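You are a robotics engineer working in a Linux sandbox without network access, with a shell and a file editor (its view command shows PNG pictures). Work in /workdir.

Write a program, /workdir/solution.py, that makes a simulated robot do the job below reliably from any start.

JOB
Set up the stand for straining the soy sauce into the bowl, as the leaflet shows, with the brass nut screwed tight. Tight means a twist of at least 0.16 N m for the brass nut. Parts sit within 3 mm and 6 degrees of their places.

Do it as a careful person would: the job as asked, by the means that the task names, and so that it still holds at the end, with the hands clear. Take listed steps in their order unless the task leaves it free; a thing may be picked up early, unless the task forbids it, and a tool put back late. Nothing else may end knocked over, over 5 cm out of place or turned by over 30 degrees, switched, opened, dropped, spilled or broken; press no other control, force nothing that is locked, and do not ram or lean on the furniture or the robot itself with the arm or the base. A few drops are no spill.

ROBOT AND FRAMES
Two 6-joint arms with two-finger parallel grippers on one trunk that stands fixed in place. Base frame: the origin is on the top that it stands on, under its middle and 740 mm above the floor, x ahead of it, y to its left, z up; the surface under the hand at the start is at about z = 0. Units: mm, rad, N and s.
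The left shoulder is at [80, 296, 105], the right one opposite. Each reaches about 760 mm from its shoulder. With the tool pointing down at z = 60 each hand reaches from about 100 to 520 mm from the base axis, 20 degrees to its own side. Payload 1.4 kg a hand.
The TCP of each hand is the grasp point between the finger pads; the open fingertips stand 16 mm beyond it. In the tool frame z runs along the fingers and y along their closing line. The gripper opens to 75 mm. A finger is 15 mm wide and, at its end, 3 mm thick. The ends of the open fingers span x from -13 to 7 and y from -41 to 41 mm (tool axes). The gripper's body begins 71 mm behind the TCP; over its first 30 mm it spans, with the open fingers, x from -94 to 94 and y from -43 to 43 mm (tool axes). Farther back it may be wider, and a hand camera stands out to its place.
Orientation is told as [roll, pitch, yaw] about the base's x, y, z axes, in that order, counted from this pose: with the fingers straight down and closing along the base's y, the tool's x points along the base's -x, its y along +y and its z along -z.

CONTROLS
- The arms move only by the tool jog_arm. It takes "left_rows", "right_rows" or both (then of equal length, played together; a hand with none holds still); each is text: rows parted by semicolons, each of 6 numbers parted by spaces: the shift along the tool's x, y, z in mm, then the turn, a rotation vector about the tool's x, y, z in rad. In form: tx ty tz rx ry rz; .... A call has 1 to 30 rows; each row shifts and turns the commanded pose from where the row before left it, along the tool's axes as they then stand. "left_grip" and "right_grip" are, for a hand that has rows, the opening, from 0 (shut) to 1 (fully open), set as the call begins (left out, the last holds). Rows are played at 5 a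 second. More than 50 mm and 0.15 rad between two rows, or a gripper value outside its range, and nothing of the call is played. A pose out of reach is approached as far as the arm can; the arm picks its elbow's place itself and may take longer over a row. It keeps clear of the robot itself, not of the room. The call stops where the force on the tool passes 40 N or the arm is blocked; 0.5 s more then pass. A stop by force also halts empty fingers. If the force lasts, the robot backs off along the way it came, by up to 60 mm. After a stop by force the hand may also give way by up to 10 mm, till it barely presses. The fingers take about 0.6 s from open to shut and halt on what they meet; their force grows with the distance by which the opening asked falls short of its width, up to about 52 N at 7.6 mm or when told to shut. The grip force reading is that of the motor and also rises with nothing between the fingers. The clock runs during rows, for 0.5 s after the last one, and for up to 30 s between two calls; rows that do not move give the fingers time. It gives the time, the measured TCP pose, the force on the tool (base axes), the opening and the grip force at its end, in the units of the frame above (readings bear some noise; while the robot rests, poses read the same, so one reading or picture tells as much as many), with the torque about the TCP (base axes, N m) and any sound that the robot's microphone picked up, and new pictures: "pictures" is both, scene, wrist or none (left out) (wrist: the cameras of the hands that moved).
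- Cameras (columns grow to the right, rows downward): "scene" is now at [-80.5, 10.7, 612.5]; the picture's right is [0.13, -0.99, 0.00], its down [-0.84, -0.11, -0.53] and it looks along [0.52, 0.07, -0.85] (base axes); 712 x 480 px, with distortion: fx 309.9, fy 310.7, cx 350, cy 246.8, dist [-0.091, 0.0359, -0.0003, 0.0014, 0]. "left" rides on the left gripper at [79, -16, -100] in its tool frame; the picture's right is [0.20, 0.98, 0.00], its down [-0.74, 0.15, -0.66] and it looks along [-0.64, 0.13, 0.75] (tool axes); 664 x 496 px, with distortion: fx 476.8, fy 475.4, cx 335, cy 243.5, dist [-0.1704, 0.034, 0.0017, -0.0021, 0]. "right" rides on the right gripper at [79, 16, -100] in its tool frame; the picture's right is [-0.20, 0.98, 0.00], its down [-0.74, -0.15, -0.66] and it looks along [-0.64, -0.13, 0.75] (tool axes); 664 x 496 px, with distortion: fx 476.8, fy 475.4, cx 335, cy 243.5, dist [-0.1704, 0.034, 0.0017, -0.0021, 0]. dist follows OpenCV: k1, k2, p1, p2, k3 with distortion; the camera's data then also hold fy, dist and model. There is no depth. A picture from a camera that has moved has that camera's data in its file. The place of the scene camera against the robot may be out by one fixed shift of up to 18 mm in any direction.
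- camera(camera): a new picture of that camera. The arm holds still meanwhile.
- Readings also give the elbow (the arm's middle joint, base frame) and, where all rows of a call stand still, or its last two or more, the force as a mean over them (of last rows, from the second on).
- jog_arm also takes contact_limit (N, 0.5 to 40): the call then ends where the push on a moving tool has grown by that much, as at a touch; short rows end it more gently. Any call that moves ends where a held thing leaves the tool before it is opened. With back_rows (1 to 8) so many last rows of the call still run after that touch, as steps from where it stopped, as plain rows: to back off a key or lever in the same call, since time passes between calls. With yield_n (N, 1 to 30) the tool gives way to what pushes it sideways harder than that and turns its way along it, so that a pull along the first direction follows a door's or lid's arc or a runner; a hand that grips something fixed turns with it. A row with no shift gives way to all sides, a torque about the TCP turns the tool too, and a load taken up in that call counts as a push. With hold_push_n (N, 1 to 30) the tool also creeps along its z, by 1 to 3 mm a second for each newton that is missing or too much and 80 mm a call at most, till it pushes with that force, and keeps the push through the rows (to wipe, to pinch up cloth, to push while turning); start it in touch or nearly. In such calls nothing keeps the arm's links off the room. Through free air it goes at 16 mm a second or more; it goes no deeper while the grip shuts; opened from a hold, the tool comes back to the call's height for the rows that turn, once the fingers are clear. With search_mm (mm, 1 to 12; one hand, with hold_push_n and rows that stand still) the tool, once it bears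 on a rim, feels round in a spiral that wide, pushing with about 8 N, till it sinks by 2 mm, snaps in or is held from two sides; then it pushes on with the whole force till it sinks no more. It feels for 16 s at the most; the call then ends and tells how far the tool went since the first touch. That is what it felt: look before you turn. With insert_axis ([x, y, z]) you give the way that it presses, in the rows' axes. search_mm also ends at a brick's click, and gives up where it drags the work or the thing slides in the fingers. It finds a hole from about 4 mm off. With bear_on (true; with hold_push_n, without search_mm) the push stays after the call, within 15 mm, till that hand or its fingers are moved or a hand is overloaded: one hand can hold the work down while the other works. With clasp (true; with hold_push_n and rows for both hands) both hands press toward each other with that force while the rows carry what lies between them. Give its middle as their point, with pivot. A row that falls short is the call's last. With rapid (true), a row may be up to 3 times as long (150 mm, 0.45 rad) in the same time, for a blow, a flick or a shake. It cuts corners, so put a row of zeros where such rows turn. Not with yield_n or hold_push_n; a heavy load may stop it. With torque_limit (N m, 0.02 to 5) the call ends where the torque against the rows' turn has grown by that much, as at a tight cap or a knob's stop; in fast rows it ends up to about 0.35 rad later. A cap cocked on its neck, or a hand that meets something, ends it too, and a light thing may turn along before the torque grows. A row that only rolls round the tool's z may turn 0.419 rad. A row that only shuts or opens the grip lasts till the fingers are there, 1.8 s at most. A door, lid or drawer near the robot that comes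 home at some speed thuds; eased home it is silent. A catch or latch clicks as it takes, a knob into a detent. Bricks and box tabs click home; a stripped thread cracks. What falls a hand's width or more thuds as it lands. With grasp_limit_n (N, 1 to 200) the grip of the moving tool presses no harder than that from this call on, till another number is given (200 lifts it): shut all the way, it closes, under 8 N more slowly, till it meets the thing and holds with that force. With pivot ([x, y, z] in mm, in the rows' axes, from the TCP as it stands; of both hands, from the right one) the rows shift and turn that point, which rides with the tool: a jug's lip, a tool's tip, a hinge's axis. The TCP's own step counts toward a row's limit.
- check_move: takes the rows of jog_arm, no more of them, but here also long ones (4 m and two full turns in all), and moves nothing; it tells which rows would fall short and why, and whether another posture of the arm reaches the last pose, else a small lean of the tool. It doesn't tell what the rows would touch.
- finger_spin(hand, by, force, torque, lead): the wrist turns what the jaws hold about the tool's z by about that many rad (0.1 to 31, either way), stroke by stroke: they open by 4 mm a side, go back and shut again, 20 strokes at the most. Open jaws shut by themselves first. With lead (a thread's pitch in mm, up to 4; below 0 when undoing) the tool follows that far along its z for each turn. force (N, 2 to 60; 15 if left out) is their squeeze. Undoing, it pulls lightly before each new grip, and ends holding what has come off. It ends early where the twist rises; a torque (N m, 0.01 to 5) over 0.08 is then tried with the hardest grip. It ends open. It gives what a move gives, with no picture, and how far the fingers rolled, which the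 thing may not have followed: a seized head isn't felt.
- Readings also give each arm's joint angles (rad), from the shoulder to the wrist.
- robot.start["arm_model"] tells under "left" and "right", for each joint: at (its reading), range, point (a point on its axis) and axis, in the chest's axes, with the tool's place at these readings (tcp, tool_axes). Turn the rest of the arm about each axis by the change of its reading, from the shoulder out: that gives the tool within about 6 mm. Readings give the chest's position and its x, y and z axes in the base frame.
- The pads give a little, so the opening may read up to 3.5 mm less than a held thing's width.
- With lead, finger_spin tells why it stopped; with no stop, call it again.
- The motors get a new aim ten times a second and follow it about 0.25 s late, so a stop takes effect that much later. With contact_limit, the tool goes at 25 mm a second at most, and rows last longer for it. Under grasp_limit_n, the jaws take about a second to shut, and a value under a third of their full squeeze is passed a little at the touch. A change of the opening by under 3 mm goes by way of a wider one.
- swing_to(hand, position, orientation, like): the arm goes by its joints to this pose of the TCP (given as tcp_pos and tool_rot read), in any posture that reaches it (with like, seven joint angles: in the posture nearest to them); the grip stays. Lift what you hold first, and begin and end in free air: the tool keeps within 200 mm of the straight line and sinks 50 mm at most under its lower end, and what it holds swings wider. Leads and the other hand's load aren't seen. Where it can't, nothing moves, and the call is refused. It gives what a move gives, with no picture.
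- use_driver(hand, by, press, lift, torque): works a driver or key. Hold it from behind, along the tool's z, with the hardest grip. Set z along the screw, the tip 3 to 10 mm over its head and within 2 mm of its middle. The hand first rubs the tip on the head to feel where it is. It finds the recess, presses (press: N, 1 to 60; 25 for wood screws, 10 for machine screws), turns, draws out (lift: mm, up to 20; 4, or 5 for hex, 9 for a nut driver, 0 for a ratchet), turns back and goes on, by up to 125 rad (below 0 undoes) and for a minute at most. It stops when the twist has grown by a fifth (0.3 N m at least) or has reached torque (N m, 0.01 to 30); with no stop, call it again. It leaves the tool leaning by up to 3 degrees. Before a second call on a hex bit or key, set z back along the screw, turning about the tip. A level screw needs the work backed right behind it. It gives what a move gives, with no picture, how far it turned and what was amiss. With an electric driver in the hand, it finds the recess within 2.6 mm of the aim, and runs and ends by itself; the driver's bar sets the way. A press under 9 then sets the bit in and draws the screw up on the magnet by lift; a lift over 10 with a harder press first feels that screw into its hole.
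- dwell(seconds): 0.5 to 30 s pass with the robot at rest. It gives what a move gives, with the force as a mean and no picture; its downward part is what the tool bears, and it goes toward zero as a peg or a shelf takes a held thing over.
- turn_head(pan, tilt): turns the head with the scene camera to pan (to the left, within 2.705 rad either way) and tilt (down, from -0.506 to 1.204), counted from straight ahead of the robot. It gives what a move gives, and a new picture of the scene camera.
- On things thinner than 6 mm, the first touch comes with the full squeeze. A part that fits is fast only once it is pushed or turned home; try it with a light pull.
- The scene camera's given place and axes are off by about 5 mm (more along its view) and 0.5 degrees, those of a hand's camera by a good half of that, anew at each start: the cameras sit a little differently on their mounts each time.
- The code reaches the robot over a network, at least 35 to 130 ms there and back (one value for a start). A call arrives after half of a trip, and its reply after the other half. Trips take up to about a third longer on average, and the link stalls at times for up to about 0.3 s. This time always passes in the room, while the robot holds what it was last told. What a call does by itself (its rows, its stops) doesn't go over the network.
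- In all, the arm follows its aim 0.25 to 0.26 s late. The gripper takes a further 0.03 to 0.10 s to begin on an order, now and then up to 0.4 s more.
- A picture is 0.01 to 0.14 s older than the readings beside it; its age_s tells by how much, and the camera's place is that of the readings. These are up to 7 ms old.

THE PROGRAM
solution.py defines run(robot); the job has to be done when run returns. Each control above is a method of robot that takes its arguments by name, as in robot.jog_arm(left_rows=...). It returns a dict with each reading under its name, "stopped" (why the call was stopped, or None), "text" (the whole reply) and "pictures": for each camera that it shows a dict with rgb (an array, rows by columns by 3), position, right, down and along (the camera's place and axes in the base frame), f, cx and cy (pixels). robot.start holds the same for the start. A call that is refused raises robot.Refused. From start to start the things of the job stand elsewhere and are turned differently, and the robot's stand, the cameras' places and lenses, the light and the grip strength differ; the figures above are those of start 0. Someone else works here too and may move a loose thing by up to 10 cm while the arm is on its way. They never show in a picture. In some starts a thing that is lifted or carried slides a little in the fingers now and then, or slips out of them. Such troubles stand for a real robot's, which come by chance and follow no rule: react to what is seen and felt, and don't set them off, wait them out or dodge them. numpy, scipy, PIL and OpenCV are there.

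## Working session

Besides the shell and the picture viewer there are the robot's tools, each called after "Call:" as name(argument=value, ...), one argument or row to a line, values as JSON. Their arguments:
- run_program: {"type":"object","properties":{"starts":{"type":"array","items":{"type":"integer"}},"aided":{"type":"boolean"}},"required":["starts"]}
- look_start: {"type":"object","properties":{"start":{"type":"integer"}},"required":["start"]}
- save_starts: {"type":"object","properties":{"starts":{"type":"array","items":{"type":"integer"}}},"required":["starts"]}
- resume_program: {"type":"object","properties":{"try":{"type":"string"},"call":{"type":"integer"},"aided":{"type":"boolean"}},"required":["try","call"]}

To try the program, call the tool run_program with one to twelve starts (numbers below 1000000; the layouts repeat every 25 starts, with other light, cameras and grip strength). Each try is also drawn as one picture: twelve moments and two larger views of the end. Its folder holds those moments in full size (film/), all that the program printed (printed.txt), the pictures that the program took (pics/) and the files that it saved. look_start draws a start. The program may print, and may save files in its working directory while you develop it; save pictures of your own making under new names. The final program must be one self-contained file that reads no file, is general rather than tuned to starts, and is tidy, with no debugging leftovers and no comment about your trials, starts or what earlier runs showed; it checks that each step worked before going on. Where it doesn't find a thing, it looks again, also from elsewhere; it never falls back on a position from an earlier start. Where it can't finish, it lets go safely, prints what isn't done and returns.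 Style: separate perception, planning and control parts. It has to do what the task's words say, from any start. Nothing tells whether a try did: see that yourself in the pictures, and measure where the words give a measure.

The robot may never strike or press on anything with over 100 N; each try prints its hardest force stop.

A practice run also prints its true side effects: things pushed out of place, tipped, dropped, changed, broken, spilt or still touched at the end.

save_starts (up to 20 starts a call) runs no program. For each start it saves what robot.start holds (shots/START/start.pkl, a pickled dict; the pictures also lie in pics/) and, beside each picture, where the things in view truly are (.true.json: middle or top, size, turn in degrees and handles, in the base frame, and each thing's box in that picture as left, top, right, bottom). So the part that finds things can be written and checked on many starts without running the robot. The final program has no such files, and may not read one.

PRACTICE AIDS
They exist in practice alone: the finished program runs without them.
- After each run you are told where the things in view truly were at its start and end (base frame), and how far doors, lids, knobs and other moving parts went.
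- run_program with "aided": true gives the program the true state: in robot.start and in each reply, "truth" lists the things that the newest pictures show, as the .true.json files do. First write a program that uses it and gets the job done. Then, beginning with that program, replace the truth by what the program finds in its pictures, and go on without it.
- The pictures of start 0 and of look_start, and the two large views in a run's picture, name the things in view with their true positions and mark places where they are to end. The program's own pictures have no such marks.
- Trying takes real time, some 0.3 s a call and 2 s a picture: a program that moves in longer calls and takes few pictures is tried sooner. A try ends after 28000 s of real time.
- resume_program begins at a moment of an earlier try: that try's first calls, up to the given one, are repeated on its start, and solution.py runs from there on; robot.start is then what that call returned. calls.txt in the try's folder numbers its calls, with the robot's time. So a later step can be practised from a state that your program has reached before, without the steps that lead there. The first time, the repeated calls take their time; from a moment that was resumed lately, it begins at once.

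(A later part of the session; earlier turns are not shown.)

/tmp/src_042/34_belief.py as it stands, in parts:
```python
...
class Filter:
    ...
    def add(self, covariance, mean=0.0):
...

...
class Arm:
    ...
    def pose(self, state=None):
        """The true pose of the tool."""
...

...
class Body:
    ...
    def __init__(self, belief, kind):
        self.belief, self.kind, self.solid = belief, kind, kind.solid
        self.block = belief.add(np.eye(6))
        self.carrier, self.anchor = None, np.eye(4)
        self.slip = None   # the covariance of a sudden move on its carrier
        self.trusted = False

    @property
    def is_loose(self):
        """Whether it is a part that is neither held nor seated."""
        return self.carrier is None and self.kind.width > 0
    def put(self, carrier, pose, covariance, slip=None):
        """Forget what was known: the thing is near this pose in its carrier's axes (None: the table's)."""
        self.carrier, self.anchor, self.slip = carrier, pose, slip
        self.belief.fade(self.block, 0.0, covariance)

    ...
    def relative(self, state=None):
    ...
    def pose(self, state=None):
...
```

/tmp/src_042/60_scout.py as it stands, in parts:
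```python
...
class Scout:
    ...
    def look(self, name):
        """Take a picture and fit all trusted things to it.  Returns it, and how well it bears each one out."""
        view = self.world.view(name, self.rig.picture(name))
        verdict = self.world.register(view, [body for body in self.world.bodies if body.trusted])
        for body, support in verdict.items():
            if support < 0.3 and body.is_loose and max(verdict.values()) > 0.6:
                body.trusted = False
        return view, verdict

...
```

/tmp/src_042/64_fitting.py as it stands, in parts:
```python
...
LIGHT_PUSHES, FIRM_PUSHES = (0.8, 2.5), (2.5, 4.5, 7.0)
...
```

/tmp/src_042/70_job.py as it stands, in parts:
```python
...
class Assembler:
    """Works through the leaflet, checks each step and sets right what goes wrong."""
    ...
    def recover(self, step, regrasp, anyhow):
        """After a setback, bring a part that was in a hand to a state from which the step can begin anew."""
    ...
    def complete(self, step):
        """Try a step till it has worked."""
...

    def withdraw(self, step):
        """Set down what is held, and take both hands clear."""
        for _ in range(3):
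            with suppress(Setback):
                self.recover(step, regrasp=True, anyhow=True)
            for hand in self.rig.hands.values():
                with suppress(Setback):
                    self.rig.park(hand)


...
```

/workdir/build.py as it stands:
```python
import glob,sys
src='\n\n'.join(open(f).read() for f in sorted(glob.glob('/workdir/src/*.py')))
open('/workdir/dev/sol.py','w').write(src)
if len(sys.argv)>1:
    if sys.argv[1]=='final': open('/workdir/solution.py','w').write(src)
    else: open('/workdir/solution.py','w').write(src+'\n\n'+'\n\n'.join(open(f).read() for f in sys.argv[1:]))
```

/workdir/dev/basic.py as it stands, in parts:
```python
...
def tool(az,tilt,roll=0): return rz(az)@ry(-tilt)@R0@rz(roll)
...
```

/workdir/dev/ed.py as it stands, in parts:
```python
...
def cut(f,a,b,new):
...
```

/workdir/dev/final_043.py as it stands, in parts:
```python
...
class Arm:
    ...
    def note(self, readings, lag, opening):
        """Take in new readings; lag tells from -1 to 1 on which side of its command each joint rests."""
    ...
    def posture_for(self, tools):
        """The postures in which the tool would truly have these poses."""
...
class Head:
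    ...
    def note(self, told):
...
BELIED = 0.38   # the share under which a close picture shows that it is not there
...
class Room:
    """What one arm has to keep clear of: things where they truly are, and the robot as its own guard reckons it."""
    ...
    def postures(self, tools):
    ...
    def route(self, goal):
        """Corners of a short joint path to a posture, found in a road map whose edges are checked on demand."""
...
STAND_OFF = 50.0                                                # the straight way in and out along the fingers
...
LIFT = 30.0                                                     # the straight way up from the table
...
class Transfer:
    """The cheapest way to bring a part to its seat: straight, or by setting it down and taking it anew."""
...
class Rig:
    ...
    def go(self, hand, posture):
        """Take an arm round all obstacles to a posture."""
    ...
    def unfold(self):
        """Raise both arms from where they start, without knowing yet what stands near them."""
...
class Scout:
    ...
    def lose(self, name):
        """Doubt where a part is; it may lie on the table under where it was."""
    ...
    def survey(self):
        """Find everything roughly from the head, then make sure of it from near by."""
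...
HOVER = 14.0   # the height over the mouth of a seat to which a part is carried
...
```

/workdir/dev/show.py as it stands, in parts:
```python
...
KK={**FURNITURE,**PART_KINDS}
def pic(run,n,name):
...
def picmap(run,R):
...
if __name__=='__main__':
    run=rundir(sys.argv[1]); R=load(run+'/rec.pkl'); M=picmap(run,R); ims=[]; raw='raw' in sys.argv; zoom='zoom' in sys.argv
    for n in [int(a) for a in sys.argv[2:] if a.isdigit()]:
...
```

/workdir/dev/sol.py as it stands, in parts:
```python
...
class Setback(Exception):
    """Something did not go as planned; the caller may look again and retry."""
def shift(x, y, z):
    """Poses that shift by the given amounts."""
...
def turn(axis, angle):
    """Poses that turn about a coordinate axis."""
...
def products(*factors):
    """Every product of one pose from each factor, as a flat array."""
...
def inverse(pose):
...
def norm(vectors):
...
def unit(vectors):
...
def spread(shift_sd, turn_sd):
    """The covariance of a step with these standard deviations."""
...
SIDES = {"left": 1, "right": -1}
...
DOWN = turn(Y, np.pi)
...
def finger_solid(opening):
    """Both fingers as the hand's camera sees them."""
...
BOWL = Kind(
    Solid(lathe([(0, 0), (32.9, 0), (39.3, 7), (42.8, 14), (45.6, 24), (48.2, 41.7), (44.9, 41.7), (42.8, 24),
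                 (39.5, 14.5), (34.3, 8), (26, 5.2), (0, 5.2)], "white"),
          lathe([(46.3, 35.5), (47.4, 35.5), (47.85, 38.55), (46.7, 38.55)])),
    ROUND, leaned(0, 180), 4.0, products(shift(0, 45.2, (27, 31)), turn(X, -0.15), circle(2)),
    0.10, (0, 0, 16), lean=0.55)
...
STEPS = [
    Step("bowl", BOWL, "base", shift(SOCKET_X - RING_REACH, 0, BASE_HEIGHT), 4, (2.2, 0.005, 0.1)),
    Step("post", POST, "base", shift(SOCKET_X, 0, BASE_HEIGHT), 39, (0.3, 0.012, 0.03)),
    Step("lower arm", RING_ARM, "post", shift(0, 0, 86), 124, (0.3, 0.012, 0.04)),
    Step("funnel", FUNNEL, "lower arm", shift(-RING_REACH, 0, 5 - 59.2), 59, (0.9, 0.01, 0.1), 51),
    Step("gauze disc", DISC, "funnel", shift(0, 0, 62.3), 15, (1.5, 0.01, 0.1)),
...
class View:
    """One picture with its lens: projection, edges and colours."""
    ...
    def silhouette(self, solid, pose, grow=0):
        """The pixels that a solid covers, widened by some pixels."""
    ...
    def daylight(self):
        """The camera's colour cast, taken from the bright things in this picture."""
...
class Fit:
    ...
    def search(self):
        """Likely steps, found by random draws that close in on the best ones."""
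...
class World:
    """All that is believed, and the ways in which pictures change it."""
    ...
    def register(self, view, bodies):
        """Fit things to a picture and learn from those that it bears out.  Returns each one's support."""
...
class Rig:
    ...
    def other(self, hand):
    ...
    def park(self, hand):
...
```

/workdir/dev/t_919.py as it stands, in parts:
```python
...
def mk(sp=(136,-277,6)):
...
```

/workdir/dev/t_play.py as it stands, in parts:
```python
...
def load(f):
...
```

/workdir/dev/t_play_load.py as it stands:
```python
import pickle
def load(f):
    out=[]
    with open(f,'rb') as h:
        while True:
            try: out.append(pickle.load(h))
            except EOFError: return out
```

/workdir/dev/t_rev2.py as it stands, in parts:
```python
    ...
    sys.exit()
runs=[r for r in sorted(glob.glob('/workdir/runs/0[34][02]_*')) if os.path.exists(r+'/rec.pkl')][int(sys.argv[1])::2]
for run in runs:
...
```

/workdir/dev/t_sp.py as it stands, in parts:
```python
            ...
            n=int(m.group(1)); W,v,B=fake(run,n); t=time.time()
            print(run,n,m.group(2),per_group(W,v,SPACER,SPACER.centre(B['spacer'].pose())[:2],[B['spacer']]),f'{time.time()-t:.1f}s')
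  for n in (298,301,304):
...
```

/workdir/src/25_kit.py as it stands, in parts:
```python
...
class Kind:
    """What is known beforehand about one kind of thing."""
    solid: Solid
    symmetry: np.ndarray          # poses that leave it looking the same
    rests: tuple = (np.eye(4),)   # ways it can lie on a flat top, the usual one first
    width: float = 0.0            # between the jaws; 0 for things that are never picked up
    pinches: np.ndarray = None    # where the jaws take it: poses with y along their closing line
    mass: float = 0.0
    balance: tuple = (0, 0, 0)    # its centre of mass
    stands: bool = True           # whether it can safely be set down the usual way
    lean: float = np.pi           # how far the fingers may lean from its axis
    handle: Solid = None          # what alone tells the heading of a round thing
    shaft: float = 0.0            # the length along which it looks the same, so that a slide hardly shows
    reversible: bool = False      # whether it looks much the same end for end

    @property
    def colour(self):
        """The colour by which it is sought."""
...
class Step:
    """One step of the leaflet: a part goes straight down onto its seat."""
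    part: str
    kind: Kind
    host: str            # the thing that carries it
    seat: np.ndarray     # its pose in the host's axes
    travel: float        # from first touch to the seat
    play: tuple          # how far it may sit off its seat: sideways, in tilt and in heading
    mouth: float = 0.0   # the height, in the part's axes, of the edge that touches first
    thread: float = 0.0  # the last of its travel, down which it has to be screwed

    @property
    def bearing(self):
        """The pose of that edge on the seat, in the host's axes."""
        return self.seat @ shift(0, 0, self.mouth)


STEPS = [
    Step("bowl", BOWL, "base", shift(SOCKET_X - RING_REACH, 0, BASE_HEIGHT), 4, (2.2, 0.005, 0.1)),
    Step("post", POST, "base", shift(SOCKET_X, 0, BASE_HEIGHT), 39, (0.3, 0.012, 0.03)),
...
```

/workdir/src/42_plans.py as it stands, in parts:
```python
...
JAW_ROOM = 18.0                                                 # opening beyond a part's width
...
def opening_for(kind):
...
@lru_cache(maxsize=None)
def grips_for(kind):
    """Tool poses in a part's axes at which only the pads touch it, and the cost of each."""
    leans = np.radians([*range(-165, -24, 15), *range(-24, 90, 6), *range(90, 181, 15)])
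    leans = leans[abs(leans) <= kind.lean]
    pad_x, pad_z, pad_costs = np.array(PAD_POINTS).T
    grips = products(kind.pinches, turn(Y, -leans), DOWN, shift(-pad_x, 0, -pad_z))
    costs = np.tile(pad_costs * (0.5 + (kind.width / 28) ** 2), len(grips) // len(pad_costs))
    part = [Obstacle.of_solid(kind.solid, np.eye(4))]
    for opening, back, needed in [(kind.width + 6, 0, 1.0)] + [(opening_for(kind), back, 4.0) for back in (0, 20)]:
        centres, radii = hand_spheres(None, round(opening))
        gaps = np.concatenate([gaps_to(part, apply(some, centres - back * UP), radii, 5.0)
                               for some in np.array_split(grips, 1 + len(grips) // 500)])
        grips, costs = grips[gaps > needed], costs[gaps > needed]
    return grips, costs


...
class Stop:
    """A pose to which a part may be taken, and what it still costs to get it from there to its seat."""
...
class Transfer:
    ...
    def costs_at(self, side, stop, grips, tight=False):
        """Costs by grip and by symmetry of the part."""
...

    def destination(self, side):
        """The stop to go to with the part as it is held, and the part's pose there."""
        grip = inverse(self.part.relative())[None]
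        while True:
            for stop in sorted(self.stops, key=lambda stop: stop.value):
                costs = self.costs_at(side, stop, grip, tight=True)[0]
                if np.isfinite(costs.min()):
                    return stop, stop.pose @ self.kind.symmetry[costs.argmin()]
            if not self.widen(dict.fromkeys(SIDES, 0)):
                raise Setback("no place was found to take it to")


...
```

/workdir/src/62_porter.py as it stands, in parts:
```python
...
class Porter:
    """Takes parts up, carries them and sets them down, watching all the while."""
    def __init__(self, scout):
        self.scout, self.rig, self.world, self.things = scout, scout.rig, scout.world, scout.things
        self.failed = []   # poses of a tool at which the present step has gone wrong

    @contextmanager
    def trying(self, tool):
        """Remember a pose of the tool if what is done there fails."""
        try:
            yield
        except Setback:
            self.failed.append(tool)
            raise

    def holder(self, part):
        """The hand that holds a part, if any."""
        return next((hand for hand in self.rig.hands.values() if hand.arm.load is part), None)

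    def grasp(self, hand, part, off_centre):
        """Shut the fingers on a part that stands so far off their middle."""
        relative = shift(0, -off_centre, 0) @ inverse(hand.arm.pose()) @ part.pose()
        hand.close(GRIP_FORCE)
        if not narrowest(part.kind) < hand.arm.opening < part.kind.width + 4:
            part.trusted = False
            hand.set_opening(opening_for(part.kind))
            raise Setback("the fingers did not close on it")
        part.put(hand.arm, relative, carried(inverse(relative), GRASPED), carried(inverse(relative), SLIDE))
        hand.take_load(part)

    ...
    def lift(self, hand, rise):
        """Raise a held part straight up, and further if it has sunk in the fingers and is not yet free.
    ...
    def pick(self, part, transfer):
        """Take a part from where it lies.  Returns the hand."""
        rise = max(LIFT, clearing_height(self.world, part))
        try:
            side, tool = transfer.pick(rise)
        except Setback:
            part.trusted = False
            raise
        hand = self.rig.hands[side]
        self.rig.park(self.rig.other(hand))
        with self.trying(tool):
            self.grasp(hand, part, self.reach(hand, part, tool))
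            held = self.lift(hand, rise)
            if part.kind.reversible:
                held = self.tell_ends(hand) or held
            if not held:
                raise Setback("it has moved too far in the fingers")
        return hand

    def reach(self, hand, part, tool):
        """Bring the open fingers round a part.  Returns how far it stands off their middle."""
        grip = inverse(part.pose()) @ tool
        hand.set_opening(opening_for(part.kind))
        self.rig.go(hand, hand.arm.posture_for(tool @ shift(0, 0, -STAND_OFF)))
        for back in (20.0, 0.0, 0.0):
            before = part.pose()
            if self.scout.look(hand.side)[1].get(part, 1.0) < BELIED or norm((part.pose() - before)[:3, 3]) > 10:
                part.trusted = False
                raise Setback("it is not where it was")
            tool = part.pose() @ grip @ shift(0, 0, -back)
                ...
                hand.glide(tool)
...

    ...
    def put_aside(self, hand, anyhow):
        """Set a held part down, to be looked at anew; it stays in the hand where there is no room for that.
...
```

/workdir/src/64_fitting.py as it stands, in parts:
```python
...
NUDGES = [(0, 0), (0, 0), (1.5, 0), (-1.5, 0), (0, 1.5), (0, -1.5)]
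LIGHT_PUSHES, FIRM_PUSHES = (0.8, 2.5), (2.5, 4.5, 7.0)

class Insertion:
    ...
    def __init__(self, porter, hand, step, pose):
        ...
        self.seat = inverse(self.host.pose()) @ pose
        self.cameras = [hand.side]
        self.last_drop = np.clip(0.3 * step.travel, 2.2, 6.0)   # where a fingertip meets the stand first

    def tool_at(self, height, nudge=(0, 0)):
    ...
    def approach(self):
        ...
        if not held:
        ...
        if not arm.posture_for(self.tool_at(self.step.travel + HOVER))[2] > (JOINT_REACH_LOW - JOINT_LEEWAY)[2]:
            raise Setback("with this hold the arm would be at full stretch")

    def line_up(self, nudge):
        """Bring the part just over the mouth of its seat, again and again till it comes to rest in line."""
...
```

```bash
cd /workdir/dev; sed -n 70,130p x_dev.py | cut -c1-220; grep -v "  reg" ../runs/030_start400/log.txt | sed -n 100,150p | cut -c1-160
```

```text
@wrap(Hand,'travel')
def _(old,self,c):
    old(self,c); say('travel',self.side,len(c),np.round(c[-1],2).tolist(),'short',(c[-1]-self.arm.posture)*1e3)
@wrap(Hand,'set_opening')
def _(old,self,o,**k):
    old(self,o,**k); say('opening',self.side,o,'->',self.arm.opening,self.rig.reply[self.side+'_gripper_force'])
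@wrap(Insertion,'wiggle')
def _(old,self,tool,push):
    p=self.hand.arm.pose(); old(self,tool,push); say('WIGGLE',push,err(self.hand,p))
@wrap(Insertion,'line_up')
def _(old,self,nudge):
    say('LINEUP',nudge); old(self,nudge)
@wrap(Porter,'measure_hold')
def _(old,self,h,c,*a):
    r=old(self,h,c,*a); p=h.arm.load; st=D.step; off=inverse(self.things[st.host].pose()@st.seat)@p.pose()
    g=inverse(p.relative()); say('hold',nm(p),r,'tcp',g[:3,3],'z',np.round(g[:3,2],2).tolist(),'| off',apply(off,np.array([(0,0,st.mouth)]))[0]-(0,0,st.mouth),off[:2,2]*1e3,f'yaw {np.arctan2(off[1,0],off[0,0])*1e3:.0f}')
@wrap(Porter,'set_down')
def _(old,self,h,p):
    say('SETDOWN',p[:3,3],f'tilt {tilt_of(p):.2f}'); old(self,h,p)
@wrap(Assembler,'sits')
def _(old,self,st,**k):
    r=old(self,st,**k); say('seat',st.part,bool(r),self.seat_error(st)*[1,1,1,1e3,1e3,1e3]); return r
@wrap(Assembler,'complete')
def _(old,self,st):
    D.step=st; say('=====',st.part); old(self,st); say('DONE',st.part,f'real {time.time()-D.t0:.0f}s'); checkpoint(st.part.split()[0])
@wrap(Scout,'survey')
def _(old,self):
    say('survey'); old(self); checkpoint('survey')
_oi=Setback.__init__
def _si(self,*a): _oi(self,*a); say('SETBACK',*a)
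Setback.__init__=_si
KINDS=[*FURNITURE.values(),*PART_KINDS.values()]
def checkpoint(tag):
    s=D.scout; W=s.world; ref=lambda c: None if c is None else c.side if isinstance(c,Arm) else nm(c)
    pickle.dump(dict(n=D.n,mean=W.belief.mean,cov=W.belief.covariance,white=W.casts,depth=W.table_depth,told=W.head.told,
        bodies=[(nm(b),KINDS.index(b.kind),ref(b.carrier),b.anchor,b.trusted,b.slip) for b in W.bodies],
        arms={k:(a.readings,a.lag,a.opening,ref(a.load),a.looks) for k,a in W.arms.items()},
        hands={k:(h.command,h.way,h.leads.mean,h.leads.covariance) for k,h in s.rig.hands.items()}),open(f'ck_{tag}.pkl','wb'))
    say('CHECKPOINT',tag,D.n)
def restore(robot,path):
    c=pickle.load(open(path,'rb')) if isinstance(path,str) else pickle.loads(path)
    class R0:
        start=robot.start if 'left_joint angles' in robot.start else robot.dwell(seconds=.5)
        def __getattr__(s,k): return getattr(robot,k)
    A=Assembler(R0()); W,s,rig=A.world,A.scout,A.rig; D.n=c['n']+('left_joint angles' not in robot.start); say('restored')
    for name,k,*_ in c['bodies']: s.things[name]=W.add(KINDS[k])
    get=lambda r: None if r is None else W.arms.get(r) or s.things[r]
    for name,_,car,anchor,tr,slip in c['bodies']: b=s.things[name]; b.carrier,b.anchor,b.trusted,b.slip=get(car),anchor,tr,slip
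    W.belief.mean,W.belief.covariance,W.casts,W.table_depth,W.head.told=c['mean'],c['cov'],{k:v for k,v in c['white'].items() if isinstance(v,list)},c['depth'],c['told']
    for k,a in W.arms.items(): a.readings,a.lag,a.opening,l,a.looks=c['arms'][k]; a.load=get(l)
    for k,h in rig.hands.items(): h.command,h.way,h.leads.mean,h.leads.covariance=c['hands'][k]
    return A
_run=run
def run(robot):
    try: (RUN if 'RUN' in globals() else _run)(robot)
    except BaseException as e:
        say(traceback.format_exc()); print(traceback.format_exc()[-600:])
    print(f'end {D.n} calls {D.t:.0f}s real {time.time()-D.t0:.0f}s')
@wrap(Hand,'swoop')
def _(old,self,tool,point,*a,**k):
    old(self,tool,point,*a,**k); say('swoop err',(apply(self.arm.pose(),point[None])-apply(tool,point[None]))[0],err(self,tool)[3:],'bias',self.leads.mean[:,0]*1e3,'f',np.round(self.leads.mean[:,1],2).tolist())
[70 205s] swoop err [3.3 1.6 2. ] [ 3.4 -5.5  9.4] bias [-1.9  2.4  1.7 -3.8 -1.5 -2.2] f [1.06, 0.96, 0.96, 1.01, 1.14, 0.93]
[72 205s] hold bowl True tcp [-42.2  13.9  35.3] z [0.03, -0.53, -0.85] | off [ 1.6  0.9 13.9] [-6.6  7.3] yaw 530
[73 210s] swoop err [-0.3 -0.8  0.6] [-0.2  0.4  2.3] bias [-0.   1.7  3.9 -5.5 -3.   0.5] f [1.05, 0.96, 0.97, 1.01, 1.13, 0.91]
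[75 210s] hold bowl True tcp [-42.1  13.8  35.3] z [0.03, -0.53, -0.85] | off [-1.6 -0.4  8.3] [0.5 0.7] yaw 528
[76 216s] swoop err [0.4 0.2 0.1] [-0.7 -1.1  1.7] bias [-0.   1.7  3.9 -5.5 -3.   0.5] f [1.05, 0.96, 0.97, 1.01, 1.13, 0.91]
[78 216s] hold bowl True tcp [-42.2  13.9  35.4] z [0.03, -0.53, -0.85] | off [-1.2 -0.2  1.9] [-3.1  1.5] yaw 527
[79 220s] glide left [-0.3  0.2 -2.9] err [-0.  -1.2  0.7 -4.2 -4.5 -2.7] F [0.2, -0.5, 2.3] 4.3
[81 220s] hold bowl True tcp [-42.2  13.8  35.3] z [0.03, -0.53, -0.85] | off [-1.  -1.1  0. ] [-5.6  3. ] yaw 523
[83 225s] opening left 22.0 -> 21.9 0.0
[84 226s] glide left [-14.5  22.6  42.2] err [-1.5 -2.2  1.7 -4.8  1.4 -6.3] F [-1.1, -1.2, -3.6] 21.9
[86 226s] seat bowl True [-1.2 -1.4  0.1 -1.1 -3.6  0. ]
[86 226s] DONE bowl real 580s
[86 226s] CHECKPOINT bowl 86
[86 226s] ===== post
[87 236s] travel right 2 [0.0, -0.6, 1.45, 0.7, 0.0, 0.0] short [-16.3   8.8   0.6 -15.9  12.5   7.9]
[88 237s] opening left 32.0 -> 32.0 0.0
[89 241s] travel left 2 [-0.26, -0.47, 2.41, 0.01, 0.22, -0.12] short [ 1.2  1.9 -2.   2.5 -5.1 -1.7]
[91 243s] glide left [29.  -2.2 -9.4] err [-0.5  1.4 -2.4  2.3  3.5  5.2] F [-5.1, -0.3, -3.3] 32.0
[91 243s] trim 0 err [-0.5  1.4 -2.4] [2.3 3.5 5.2] bias [ 3.   1.2 -0.4 -0.8 -2.1 -0. ] f [1.12, 0.96, 0.95, 0.95, 1.06, 0.94]
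[93 246s] glide left [19.7 -1.2 -3.6] err [ 0.4 -0.4  1.3  3.2 -2.1 -2.2] F [-4.6, -0.3, -1.3] 32.0
[93 246s] trim 0 err [ 0.4 -0.4  1.3] [ 3.2 -2.1 -2.2] bias [ 3.4  1.1  0.6 -1.2 -2.1 -1.4] f [1.13, 0.96, 0.93, 0.96, 1.06, 0.9]
[94 246s] trim 0 err [ 0.6 -0.4  1. ] [ 3.2 -1.6  1.2] bias [ 3.4  1.1  0.6 -1.2 -2.1 -1.4] f [1.13, 0.96, 0.93, 0.96, 1.06, 0.9]
[95 249s] opening left 0.0 -> 13.7 25.6
[96 250s] glide left [ 0.  0. 40.] err [-0.3 -0.1 -3.1  0.1 12.1 -7. ] F [0.3, -1.2, -6.1] 13.7
[97 250s] hold post True tcp [ -1.5  -0.3 173.2] z [0.96, 0.0, -0.26] | off [ 12.2 164.8  25.2] [58.9  4.4] yaw -11
[98 255s] travel left 3 [-0.77, -0.05, 1.91, 0.12, 0.74, -0.29] short [-6.4 -2.9  3.5 -1.8  4.6  7.5]
[99 255s] hold post True tcp [ -1.6  -0.3 173.2] z [0.96, 0.0, -0.27] | off [ 2.2 -0.2 52.9] [-1.6  7.1] yaw 6
[100 256s] opening right 75.0 -> 75.0 0.0
[101 262s] travel right 2 [0.31, 0.16, 2.27, -0.18, 1.01, 1.03] short [  6.    1.5  -5.2  12.5  -6.8 -12.6]
[101 262s] aim right [425.8  67.2  59. ] dir [0.75, 0.52, -0.42] range 275
[102 262s] SLIP post
[102 262s] hold post True tcp [ -0.4  -0.3 173.6] z [0.95, 0.01, -0.31] | off [ 8.9 -0.  54.4] [-46.    5.4] yaw -3
[103 267s] travel right 2 [0.27, 0.42, 1.7, 0.56, 1.12, 1.55] short [ 0.8  2.9 -8.6  8.6 -4.2 -2. ]
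[103 267s] aim right [425.8  67.2  59. ] dir [0.2, 0.42, -0.89] range 275
[104 267s] RELOCATE post False [0. 0. 0. 0. 0. 0.]
[104 267s] hold post True tcp [  0.6  -0.3 173.3] z [0.95, 0.01, -0.3] | off [ 8.5 -1.7 55.6] [-47.8   8.6] yaw 3
[104 267s] LINEUP (0, 0)
[105 274s] swoop err [1.4 1.1 3.5] [-2.9 -3.  -0.6] bias [ -3.    0.2   5.7 -10.9   3.2   0.4] f [1.23, 0.94, 0.97, 0.97, 1.1, 0.87]
[106 274s] SLIP post
[107 274s] SLIP post
[107 274s] hold post True tcp [  0.7  -0.3 173.4] z [0.95, 0.0, -0.3] | off [ 1.1  0.6 50.4] [-2.3  6. ] yaw 1
[108 279s] swoop err [-0.1 -0.3 -0.3] [ 2.3  2.8 -1.4] bias [ -2.9  -2.    8.5 -13.6   3.8   0.2] f [1.23, 0.95, 0.99, 0.98, 1.1, 0.87]
[109 279s] SLIP post
[110 279s] SLIP post
[110 279s] hold post True tcp [  0.7  -0.3 172.9] z [0.95, 0.0, -0.31] | off [ 0.3  0.1 43.3] [-0.4 -5. ] yaw -2
[111 284s] swoop err [0.4 0.  0.9] [ 1.4 -6.8  4.1] bias [ -2.9  -2.    8.5 -13.6   3.8   0.2] f [1.23, 0.95, 0.99, 0.98, 1.1, 0.87]
[112 284s] SLIP post
[113 284s] SLIP post
[113 284s] hold post True tcp [  0.4  -0.3 172.5] z [0.95, 0.01, -0.3] | off [ 0.  -0.8 33.4] [-3.5  3.6] yaw 5
[114 288s] glide left [  0.5   0.3 -34.4] err [ -0.2   0.4   5.   -4.1 -19.   -1.3] F [-1.0, -0.8, 2.4] 13.7
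[115 288s] SLIP post
```

```bash
cd /workdir/dev; cat > t_stat.py <<'E'
from show import *
import glob,os,collections,re
runs=[r for r in sorted(glob.glob('/workdir/runs/0[234]*_*')) if os.path.exists(r+'/log.txt') and int(os.path.basename(r)[:3])>=27]
print(len(runs))
sw=[]; low=collections.defaultdict(list); per=collections.defaultdict(list)
for run in runs:
    ref=None; last=None; mx=0; done=[]; streak=collections.Counter(); best=collections.Counter(); n=0
    for l in open(run+'/log.txt'):
        m=re.search(r'hold (.*?) (True|False) tcp .* z \[(.*?)\]',l)
        if m:
            last=unit(np.array(eval(m[3]))); name=m[1]
            if ref is not None: mx=max(mx,np.arccos(np.clip(ref@last,-1,1)))
        elif 'LINEUP' in l:
            if ref is None: ref,mx,n=last,0,0
            n+=1
        elif ref is not None and ('SETBACK' in l or 'DONE' in l or ' travel ' in l):
            sw.append((round(float(mx),2),name,n,os.path.basename(run),l.strip()[-40:] if 'SETBACK' in l else '')); ref=None
        if 'DONE' in l: done.append(re.search('DONE (.*) real',l)[1][:7])
        if '  reg' in l:
            v=dict((a.strip(),float(b)) for a,b in re.findall(r'([a-z][a-z ]*):(\d\.\d\d)',l.split('s ',2)[-1]))
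            if v and max(v.values())>0.6:
              for d in done:
                if d in v:
                    per[d].append(v[d])
                    streak[d]=streak[d]+1 if v[d]<0.38 else 0; best[d]=max(best[d],streak[d])
    for d,b in best.items(): low[d].append((b,os.path.basename(run)))
print(len(sw)); [print(x) for x in sorted(sw,reverse=True)[:14]]
print('many lineups',[x for x in sw if x[2]>=3])
for d in low: print(d,len(per[d]),np.percentile(per[d],[1,5,50]).round(2),sorted(low[d],reverse=True)[:5])
E
python3 t_stat.py
```

```text
71
636
(0.19, 'post', 1, '040_start714', '')
(0.18, 'spacer', 1, '035_start616', '')
(0.14, 'upper arm', 1, '039_start616', '')
(0.13, 'post', 1, '030_start416', '')
(0.12, 'post', 1, '030_start409', '')
(0.11, 'gauze disc', 1, '040_start713', '')
(0.11, 'gauze disc', 1, '032_start522', '')
(0.1, 'lower arm', 1, '030_start400', '')
(0.09, 'lower arm', 1, '040_start714', '')
(0.09, 'lower arm', 1, '032_start522', '')
(0.09, 'gauze disc', 3, '040_start711', '')
(0.08, 'upper arm', 1, '030_start412', '')
(0.08, 'post', 1, '030_start420', '')
(0.08, 'post', 1, '028_start220', '')
many lineups [(0.09, 'gauze disc', 3, '040_start711', ''), (0.01, 'upper arm', 6, '041_start711', 's] SETBACK it would not go onto its seat')]
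bowl 5513 [0.49 0.63 0.81] [(1, '032_start516'), (1, '032_start514'), (1, '032_start504'), (1, '030_start409'), (1, '029_start302')]
post 4698 [0.46 0.57 0.76] [(1, '040_start704'), (1, '030_start420'), (1, '030_start409'), (1, '030_start400'), (1, '029_start307')]
lower a 5455 [0.54 0.62 0.78] [(1, '040_start714'), (1, '032_start516'), (0, '040_start722'), (0, '040_start721'), (0, '040_start719')]
funnel 2941 [0.49 0.55 0.68] [(1, '040_start711'), (1, '032_start516'), (0, '040_start722'), (0, '040_start721'), (0, '040_start719')]
gauze d 1655 [0.37 0.46 0.66] [(6, '029_start313'), (1, '040_start707'), (1, '040_start702'), (1, '032_start511'), (1, '032_start502')]
spacer 1638 [0.59 0.67 0.84] [(3, '032_start516'), (1, '027_start213'), (0, '041_start711'), (0, '040_start722'), (0, '040_start721')]
upper a 4277 [0.47 0.57 0.83] [(2, '040_start702'), (1, '035_start616'), (1, '032_start502'), (1, '027_start224'), (0, '040_start722')]
nut 1269 [0.49 0.56 0.69] [(1, '040_start702'), (1, '027_start205'), (0, '040_start722'), (0, '040_start721'), (0, '040_start719')]
cup 840 [0.48 0.52 0.65] [(0, '040_start722'), (0, '040_start721'), (0, '040_start719'), (0, '040_start716'), (0, '040_start714')]
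```

```bash
cd /workdir; cp -r src /tmp/src_043; cat dev/ed.py; python3 - <<'E'
import re
def sub(f,a,b):
    p='/workdir/src/'+f; s=open(p).read(); assert s.count(a)==1,(f,a,s.count(a)); open(p,'w').write(s.replace(a,b))
# askew grips
sub('42_plans.py','''def grips_for(kind):
    """Tool poses in a part's axes at which only the pads touch it, and the cost of each."""''',
'''def grips_for(kind, askew=False):
    """Tool poses in a part's axes at which only the pads touch it, and the cost of each.

    Askew: the jaws are turned about the fingers' line, so that they meet its corners first.
    """''')
sub('42_plans.py','''    grips = products(kind.pinches, turn(Y, -leans), DOWN, shift(-pad_x, 0, -pad_z))
''','''    twists = np.radians([20, -20, 32, -32, 42, -42] if askew else [0])
    grips = products(kind.pinches, turn(Y, -leans), DOWN, turn(Z, twists), shift(-pad_x, 0, -pad_z))
''')
sub('42_plans.py','''    for opening, back, needed in [(kind.width + 6, 0, 1.0)] + [(opening_for(kind), back, 4.0) for back in (0, 20)]:
''','''    shutting = [] if askew else [(kind.width + 6, 0, 1.0)]
    for opening, back, needed in shutting + [(opening_for(kind), back, 3.0 if askew else 4.0) for back in (0, 20)]:
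''')
sub('42_plans.py','''    def destination(self, side):''','''    def askew_pick(self, rise):
        """The side and the tool pose with which a cornered part can at least be pinched askew."""
        grips, grip_costs = grips_for(self.kind, askew=True)
        here = Stop(self.part.pose(), rise)
        costs = np.array([self.costs_at(side, here, grips, tight=True) + grip_costs[:, None] for side in SIDES])
        if not np.isfinite(costs).any():
            raise Setback("no way was found to take it up, even askew")
        side, grip, turned = np.unravel_index(costs.argmin(), costs.shape)
        return list(SIDES)[side], here.pose @ self.kind.symmetry[turned] @ grips[grip]

    def destination(self, side):''')
sub('62_porter.py','''        self.failed = []   # poses of a tool at which the present step has gone wrong
''','''        self.failed = []        # poses of a tool at which the present step has gone wrong
        self.cornered = set()   # parts for which no grip was found when they were last looked at
''')
sub('62_porter.py','''    def grasp(self, hand, part, off_centre):
        """Shut the fingers on a part that stands so far off their middle."""''','''    def grasp(self, hand, part, off_centre, spare=4.0):
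        """Shut the fingers on a part that stands so far off their middle; they may stay so much wider than it is."""''')
sub('62_porter.py','part.kind.width + 4:','part.kind.width + spare:')
sub('62_porter.py','''        except Setback:
            part.trusted = False
            raise
        hand = self.rig.hands[side]
''','''        except Setback:
            try:
                if part in self.cornered:
                    self.fetch_out(part, *transfer.askew_pick(rise), rise)
            finally:
                self.cornered.add(part)
                part.trusted = self.holder(part) is not None
            raise
        hand = self.rig.hands[side]
''')
sub('62_porter.py','''    def reach(self, hand, part, tool):''','''    def fetch_out(self, part, side, tool, rise):
        """Pinch a cornered part askew and set it down in the open."""
        hand = self.rig.hands[side]
        self.rig.park(self.rig.other(hand))
        with self.trying(tool):
            self.grasp(hand, part, self.reach(hand, part, tool), JAW_ROOM)
            self.lift(hand, rise)
            self.put_aside(hand, anyhow=True)

    def reach(self, hand, part, tool):''')
# swing limit
sub('64_fitting.py','''LIGHT_PUSHES, FIRM''','''SWING_LIMIT = 0.25   # how far a part may swing in the fingers while it is lowered, with the hand following it
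LIGHT_PUSHES, FIRM''')
sub('64_fitting.py','''        self.cameras = [hand.side]
''','''        self.cameras = [hand.side]
        self.axis = None   # the part's axis in tool axes, once it hangs over its seat
''')
sub('64_fitting.py','''            raise Setback("it has moved too far in the fingers")

''','''            raise Setback("it has moved too far in the fingers")
        if self.axis is not None and self.axis @ self.part.relative()[:3, 2] < np.cos(SWING_LIMIT):
            raise Setback("it has caught and swung round in the fingers")

''')
sub('64_fitting.py','''            raise Setback("with this hold the arm would be at full stretch")
''','''            raise Setback("with this hold the arm would be at full stretch")
        self.axis = self.part.relative()[:3, 2]
''')
# seated parts that are no longer seen
sub('34_belief.py','''        self.trusted = False

    @property
    def is_loose''','''        self.trusted = False
        self.support = 1.0   # a running mean of how well the pictures bear it out

    @property
    def is_loose''')
sub('34_belief.py','''        self.carrier, self.anchor, self.slip = carrier, pose, slip
''','''        self.carrier, self.anchor, self.slip, self.support = carrier, pose, slip, 1.0
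''')
sub('60_scout.py','''        for body, support in verdict.items():
            if support < 0.3 and body.is_loose and max(verdict.values()) > 0.6:
                body.trusted = False
''','''        if max(verdict.values(), default=0.0) > 0.6:
            for body, support in verdict.items():
                body.support += (support - body.support) / 4
                if support < 0.3 and body.is_loose:
                    body.trusted = False
''')
E
cd dev; python3 ../build.py >/dev/null 2>&1 || (cd ..; python3 build.py); cat > t_ph.py <<'E'
from show import *
import glob,os
runs=[r for r in sorted(glob.glob('/workdir/runs/0[34][02]_*')) if os.path.exists(r+'/rec.pkl')][::2]
for run in runs:
    try: R=load(run+'/rec.pkl'); M=picmap(run,R)
    except Exception as e: continue
    last={r['pic']:r for r in R if r['k']=='reg' and r['verdict'].get('base',0)>.6 and r['pic'][1]!='scene'}
    out=[]
    for key,r in last.items():
        B=dict(r['bodies']); seat=B['base']@STEPS[0].seat
        if key not in M or 'bowl' not in B or norm(B['bowl'][:3,3]-seat[:3,3])<110: continue
        v=View(pic(run,*M[key])); cam=r['cam']
        for s,(tt,oo) in r['tools'].items(): v.covered|=v.silhouette(finger_solid(oo),inverse(cam)@tt,3)
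        v.covered[415:]=True; v.white=v.daylight()
        W=World(); arm=W.arms[key[1]]; arm.camera=lambda s=None: cam if s is None or np.ndim(s)==1 else np.broadcast_to(cam,(*s.shape[:-1],4,4)); v.source=arm
        for k,p in r['bodies']:
            if k!='bowl': b=W.add(KK[k]); b.put(None,p,spread(1,.01))
        b=W.add(BOWL); b.put(None,seat,spread(1.5,.005),spread((2.2,2.2,.2),.005))
        out.append(round(float(W.register(v,[b]).get(b,-1)),2))
    print(run[-12:],out,flush=True)
E
python3 t_ph.py
```

```text
def sub(f,a,b):
    f='/workdir/'+f; s=open(f).read(); assert a in s,(f,a); open(f,'w').write(s.replace(a,b,1))
def cut(f,a,b,new):
    f='/workdir/'+f; s=open(f).read(); i=s.index(a); j=s.index(b,i) if b else len(s); open(f,'w').write(s[:i]+new+s[j:])
030_start400 []
030_start405 []
030_start409 []
030_start412 []
030_start418 []
030_start423 []
032_start501 []
032_start504 []
032_start508 []
032_start513 []
032_start516 []
032_start521 []
040_start701 [0.27, 0.27, 0.26, 0.11, -1.0, -1.0]
040_start704 [0.3, 0.14, 0.26, 0.17, 0.25, 0.19, -1.0, 0.26]
040_start708 [0.27, 0.21, 0.63, -1.0, 0.08]
040_start713 [0.26, 0.31, 0.29, 0.14, -1.0, -1.0, 0.18, -1.0]
040_start716 [0.31, 0.2, 0.25, 0.18, -1.0, 0.11, -1.0]
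040_start721 [0.27, 0.3, -1.0, -1.0, -1.0, 0.16, 0.17]
```

```bash
cd /workdir; python3 - <<'E'
import sys; sys.path.insert(0,'dev')
from ed import sub,cut
cut('src/62_porter.py','''            try:
                if part in self.cornered:''','''            raise
        hand = self.rig.hands[side]''','''            if part in self.cornered:
                self.cornered.remove(part)
                self.fetch_out(part, *transfer.askew_pick(rise), rise)
            else:
                self.cornered.add(part)
                part.trusted = False
''')
sub('src/25_kit.py','''    thread: float = 0.0  # the last of its travel, down which it has to be screwed
''','''    thread: float = 0.0  # the last of its travel, down which it has to be screwed
    open_till: str = ""  # the later part that shuts it in; till then it can be put back if it is knocked off
''')
sub('src/25_kit.py','4, (2.2, 0.005, 0.1)),','4, (2.2, 0.005, 0.1), open_till="funnel"),')
cut('src/70_job.py','    def withdraw(self, step):',None,'''    def upset(self, left):
        """The finished steps whose parts the later pictures no longer show on their seats."""
        names = [step.part for step in left]
        return [step for step in STEPS if step.part not in names and self.things[step.part].support < BELIED]

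    def reopen(self, left):
        """The finished steps that have to be done again, and still can be."""
        steps = [step for step in self.upset(left) if step.open_till in [later.part for later in left]]
        for step in steps:
            print(f"{step.part}: it is no longer on its seat")
            self.scout.lose(step.part)
        return steps

    def withdraw(self, step):
        """Set down what is held, and take both hands clear."""
        for _ in range(3):
            if step.part in self.things:
                with suppress(Setback):
                    self.recover(step, regrasp=True, anyhow=True)
            for hand in self.rig.hands.values():
                with suppress(Setback):
                    self.rig.park(hand)


def run(robot):
    assembler, left = Assembler(robot), list(STEPS)
    try:
        assembler.rig.unfold()
        assembler.scout.survey()
        while left:
            assembler.complete(left[0])
            left.pop(0)
            left[:0] = assembler.reopen(left)
    except Setback as setback:
        print(f"Stopped: {setback}.  Not done: {', '.join(step.part for step in left)}.")
    for step in assembler.upset(left):
        print(f"Not done: the {step.part} is no longer seen on its seat.")
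    assembler.withdraw((left or STEPS)[0])
''')
E
python3 build.py; cd dev; cat > t_919c.py <<'E'
from t_919 import *
import time,sys
import importlib.util
sp=importlib.util.spec_from_file_location('old','/workdir/dev/final_043.py'); old=importlib.util.module_from_spec(sp); sys.modules['old']=old; sp.loader.exec_module(old)
if len(sys.argv)>1:
  for s,o in zip(STEPS,old.STEPS):
    t=time.time(); a=grips_for(s.kind,True); g=grips_for(s.kind); go=old.grips_for(o.kind)
    print(s.part,len(a[0]),len(a[1]),len(g[0]),np.allclose(g[0],go[0]),np.allclose(g[1],go[1]),f'{time.time()-t:.1f}')
  sys.exit()
for spot in [(136,-277,6),(138,-275,4),(134,-279,8),(130,-300,0),(125,-240,30),(125,-330,45)]:
    W,T,P=mk(spot); part=T['spacer']; st=STEPS[5]; t=time.time()
    tr=Transfer(W,part,P['post']@st.seat,st.travel+HOVER,[])
    try: tr.pick(30.); print(spot,'normal pick'); continue
    except Setback as e: pass
    try: side,tool=tr.askew_pick(30.)
    except Setback as e: print(spot,e); continue
    a=W.arms[side]; a.opening=42; R=Room(W,a); q=R.postures(tool@shift(0,0,-STAND_OFF))
    print(spot,side,tool[:3,3].round(),tool[:3,1].round(2),tool[:3,2].round(2),f'{time.time()-t:.1f}s','route',len(R.route(q)))
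    part.put(a,inverse(tool)@part.pose(),spread(1,.01)); a.load=part; a.note(a.posture_for(shift(0,0,30)@tool),np.zeros(6),30.)
    class H: arm=a; side=a.side
    class Rg:
        def park(s,h): pass
        def other(s,h): pass
    class Sc: rig=Rg(); world=W; things=T
    po=Porter(Sc())
    def sd(h,p):
        R=Room(W,a); print('   set down',p[:3,3].round(),'route',len(R.route(a.posture_for(shift(0,0,LIFT)@p@inverse(part.relative())))))
    po.set_down=sd; po.put_aside(H(),True)
E
python3 t_919c.py k & python3 t_919c.py; wait
```

```text
bowl 84 84 16 True True 0.0
post 600 600 390 True True 0.2
lower arm 1442 1442 891 True True 0.6
funnel 1172 1172 199 True True 0.1
gauze disc 464 464 114 True True 0.1
spacer 1074 1074 324 True True 0.1
upper arm 1442 1442 891 True True 0.0
nut 1944 1944 324 True True 0.1
cup 16324 16324 3022 True True 3.3
basket 1442 1442 324 True True 0.1
(136, -277, 6) right [ 140. -277.   22.] [ 0.41  0.9  -0.16] [-0.31 -0.03 -0.95] 0.5s route 3
   set down [328. -72.   8.] route 4
(138, -275, 4) right [ 142. -275.   22.] [ 0.44  0.88 -0.16] [-0.31 -0.02 -0.95] 0.4s route 3
   set down [328. -72.   8.] route 4
(134, -279, 8) right [ 138. -279.   22.] [ 0.38  0.91 -0.16] [-0.31 -0.04 -0.95] 0.5s route 3
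   set down [328. -72.   8.] route 3
(130, -300, 0) right [ 134. -301.   22.] [ 0.5   0.85 -0.16] [-0.31  0.   -0.95] 0.5s route 2
   set down [328. -72.   8.] route 3
(125, -240, 30) right [ 129. -239.   22.] [ 0.01  0.99 -0.16] [-0.27 -0.15 -0.95] 0.5s route 3
   set down [328. -72.   8.] route 3
(125, -330, 45) no way was found to take it up, even askew
```

```bash
cd /workdir; python3 build.py final; cp solution.py dev/final_044.py; cp -r src /tmp/src_044; python3 -m pyflakes solution.py 2>&1 | head; python3 -c "import solution"; diff dev/final_043.py solution.py; awk 'length>125' solution.py | wc -l
```

```text
python3.13: No module named pyflakes
582a583
>     open_till: str = ""  # the later part that shuts it in; till then it can be put back if it is knocked off
591c592
<     Step("bowl", BOWL, "base", shift(SOCKET_X - RING_REACH, 0, BASE_HEIGHT), 4, (2.2, 0.005, 0.1)),
---
>     Step("bowl", BOWL, "base", shift(SOCKET_X - RING_REACH, 0, BASE_HEIGHT), 4, (2.2, 0.005, 0.1), open_till="funnel"),
1053a1055
>         self.support = 1.0   # a running mean of how well the pictures bear it out
1062c1064
<         self.carrier, self.anchor, self.slip = carrier, pose, slip
---
>         self.carrier, self.anchor, self.slip, self.support = carrier, pose, slip, 1.0
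1655,1656c1657,1661
< def grips_for(kind):
<     """Tool poses in a part's axes at which only the pads touch it, and the cost of each."""
---
> def grips_for(kind, askew=False):
>     """Tool poses in a part's axes at which only the pads touch it, and the cost of each.
> 
>     Askew: the jaws are turned about the fingers' line, so that they meet its corners first.
>     """
1660c1665,1666
<     grips = products(kind.pinches, turn(Y, -leans), DOWN, shift(-pad_x, 0, -pad_z))
---
>     twists = np.radians([20, -20, 32, -32, 42, -42] if askew else [0])
>     grips = products(kind.pinches, turn(Y, -leans), DOWN, turn(Z, twists), shift(-pad_x, 0, -pad_z))
1663c1669,1670
<     for opening, back, needed in [(kind.width + 6, 0, 1.0)] + [(opening_for(kind), back, 4.0) for back in (0, 20)]:
---
>     shutting = [] if askew else [(kind.width + 6, 0, 1.0)]
>     for opening, back, needed in shutting + [(opening_for(kind), back, 3.0 if askew else 4.0) for back in (0, 20)]:
1769a1777,1786
>     def askew_pick(self, rise):
>         """The side and the tool pose with which a cornered part can at least be pinched askew."""
>         grips, grip_costs = grips_for(self.kind, askew=True)
>         here = Stop(self.part.pose(), rise)
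>         costs = np.array([self.costs_at(side, here, grips, tight=True) + grip_costs[:, None] for side in SIDES])
>         if not np.isfinite(costs).any():
>             raise Setback("no way was found to take it up, even askew")
>         side, grip, turned = np.unravel_index(costs.argmin(), costs.shape)
>         return list(SIDES)[side], here.pose @ self.kind.symmetry[turned] @ grips[grip]
> 
2132,2134c2149,2153
<         for body, support in verdict.items():
<             if support < 0.3 and body.is_loose and max(verdict.values()) > 0.6:
<                 body.trusted = False
---
>         if max(verdict.values(), default=0.0) > 0.6:
>             for body, support in verdict.items():
>                 body.support += (support - body.support) / 4
>                 if support < 0.3 and body.is_loose:
>                     body.trusted = False
2324c2343,2344
<         self.failed = []   # poses of a tool at which the present step has gone wrong
---
>         self.failed = []        # poses of a tool at which the present step has gone wrong
>         self.cornered = set()   # parts for which no grip was found when they were last looked at
2339,2340c2359,2360
<     def grasp(self, hand, part, off_centre):
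<         """Shut the fingers on a part that stands so far off their middle."""
---
>     def grasp(self, hand, part, off_centre, spare=4.0):
>         """Shut the fingers on a part that stands so far off their middle; they may stay so much wider than it is."""
2343c2363
<         if not narrowest(part.kind) < hand.arm.opening < part.kind.width + 4:
---
>         if not narrowest(part.kind) < hand.arm.opening < part.kind.width + spare:
2412c2432,2437
<             part.trusted = False
---
>             if part in self.cornered:
>                 self.cornered.remove(part)
>                 self.fetch_out(part, *transfer.askew_pick(rise), rise)
>             else:
>                 self.cornered.add(part)
>                 part.trusted = False
2424a2450,2458
>     def fetch_out(self, part, side, tool, rise):
>         """Pinch a cornered part askew and set it down in the open."""
>         hand = self.rig.hands[side]
>         self.rig.park(self.rig.other(hand))
>         with self.trying(tool):
>             self.grasp(hand, part, self.reach(hand, part, tool), JAW_ROOM)
>             self.lift(hand, rise)
>             self.put_aside(hand, anyhow=True)
> 
2495a2530
> SWING_LIMIT = 0.25   # how far a part may swing in the fingers while it is lowered, with the hand following it
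2506a2542
>         self.axis = None   # the part's axis in tool axes, once it hangs over its seat
2532a2569,2570
>         if self.axis is not None and self.axis @ self.part.relative()[:3, 2] < np.cos(SWING_LIMIT):
>             raise Setback("it has caught and swung round in the fingers")
2550a2589
>         self.axis = self.part.relative()[:3, 2]
2831a2871,2883
>     def upset(self, left):
>         """The finished steps whose parts the later pictures no longer show on their seats."""
>         names = [step.part for step in left]
>         return [step for step in STEPS if step.part not in names and self.things[step.part].support < BELIED]
> 
>     def reopen(self, left):
>         """The finished steps that have to be done again, and still can be."""
>         steps = [step for step in self.upset(left) if step.open_till in [later.part for later in left]]
>         for step in steps:
>             print(f"{step.part}: it is no longer on its seat")
>             self.scout.lose(step.part)
>         return steps
> 
2835,2836c2887,2889
<             with suppress(Setback):
<                 self.recover(step, regrasp=True, anyhow=True)
---
>             if step.part in self.things:
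>                 with suppress(Setback):
>                     self.recover(step, regrasp=True, anyhow=True)
2849a2903
>             left[:0] = assembler.reopen(left)
2851a2906,2907
>     for step in assembler.upset(left):
>         print(f"Not done: the {step.part} is no longer seen on its seat.")
1
```

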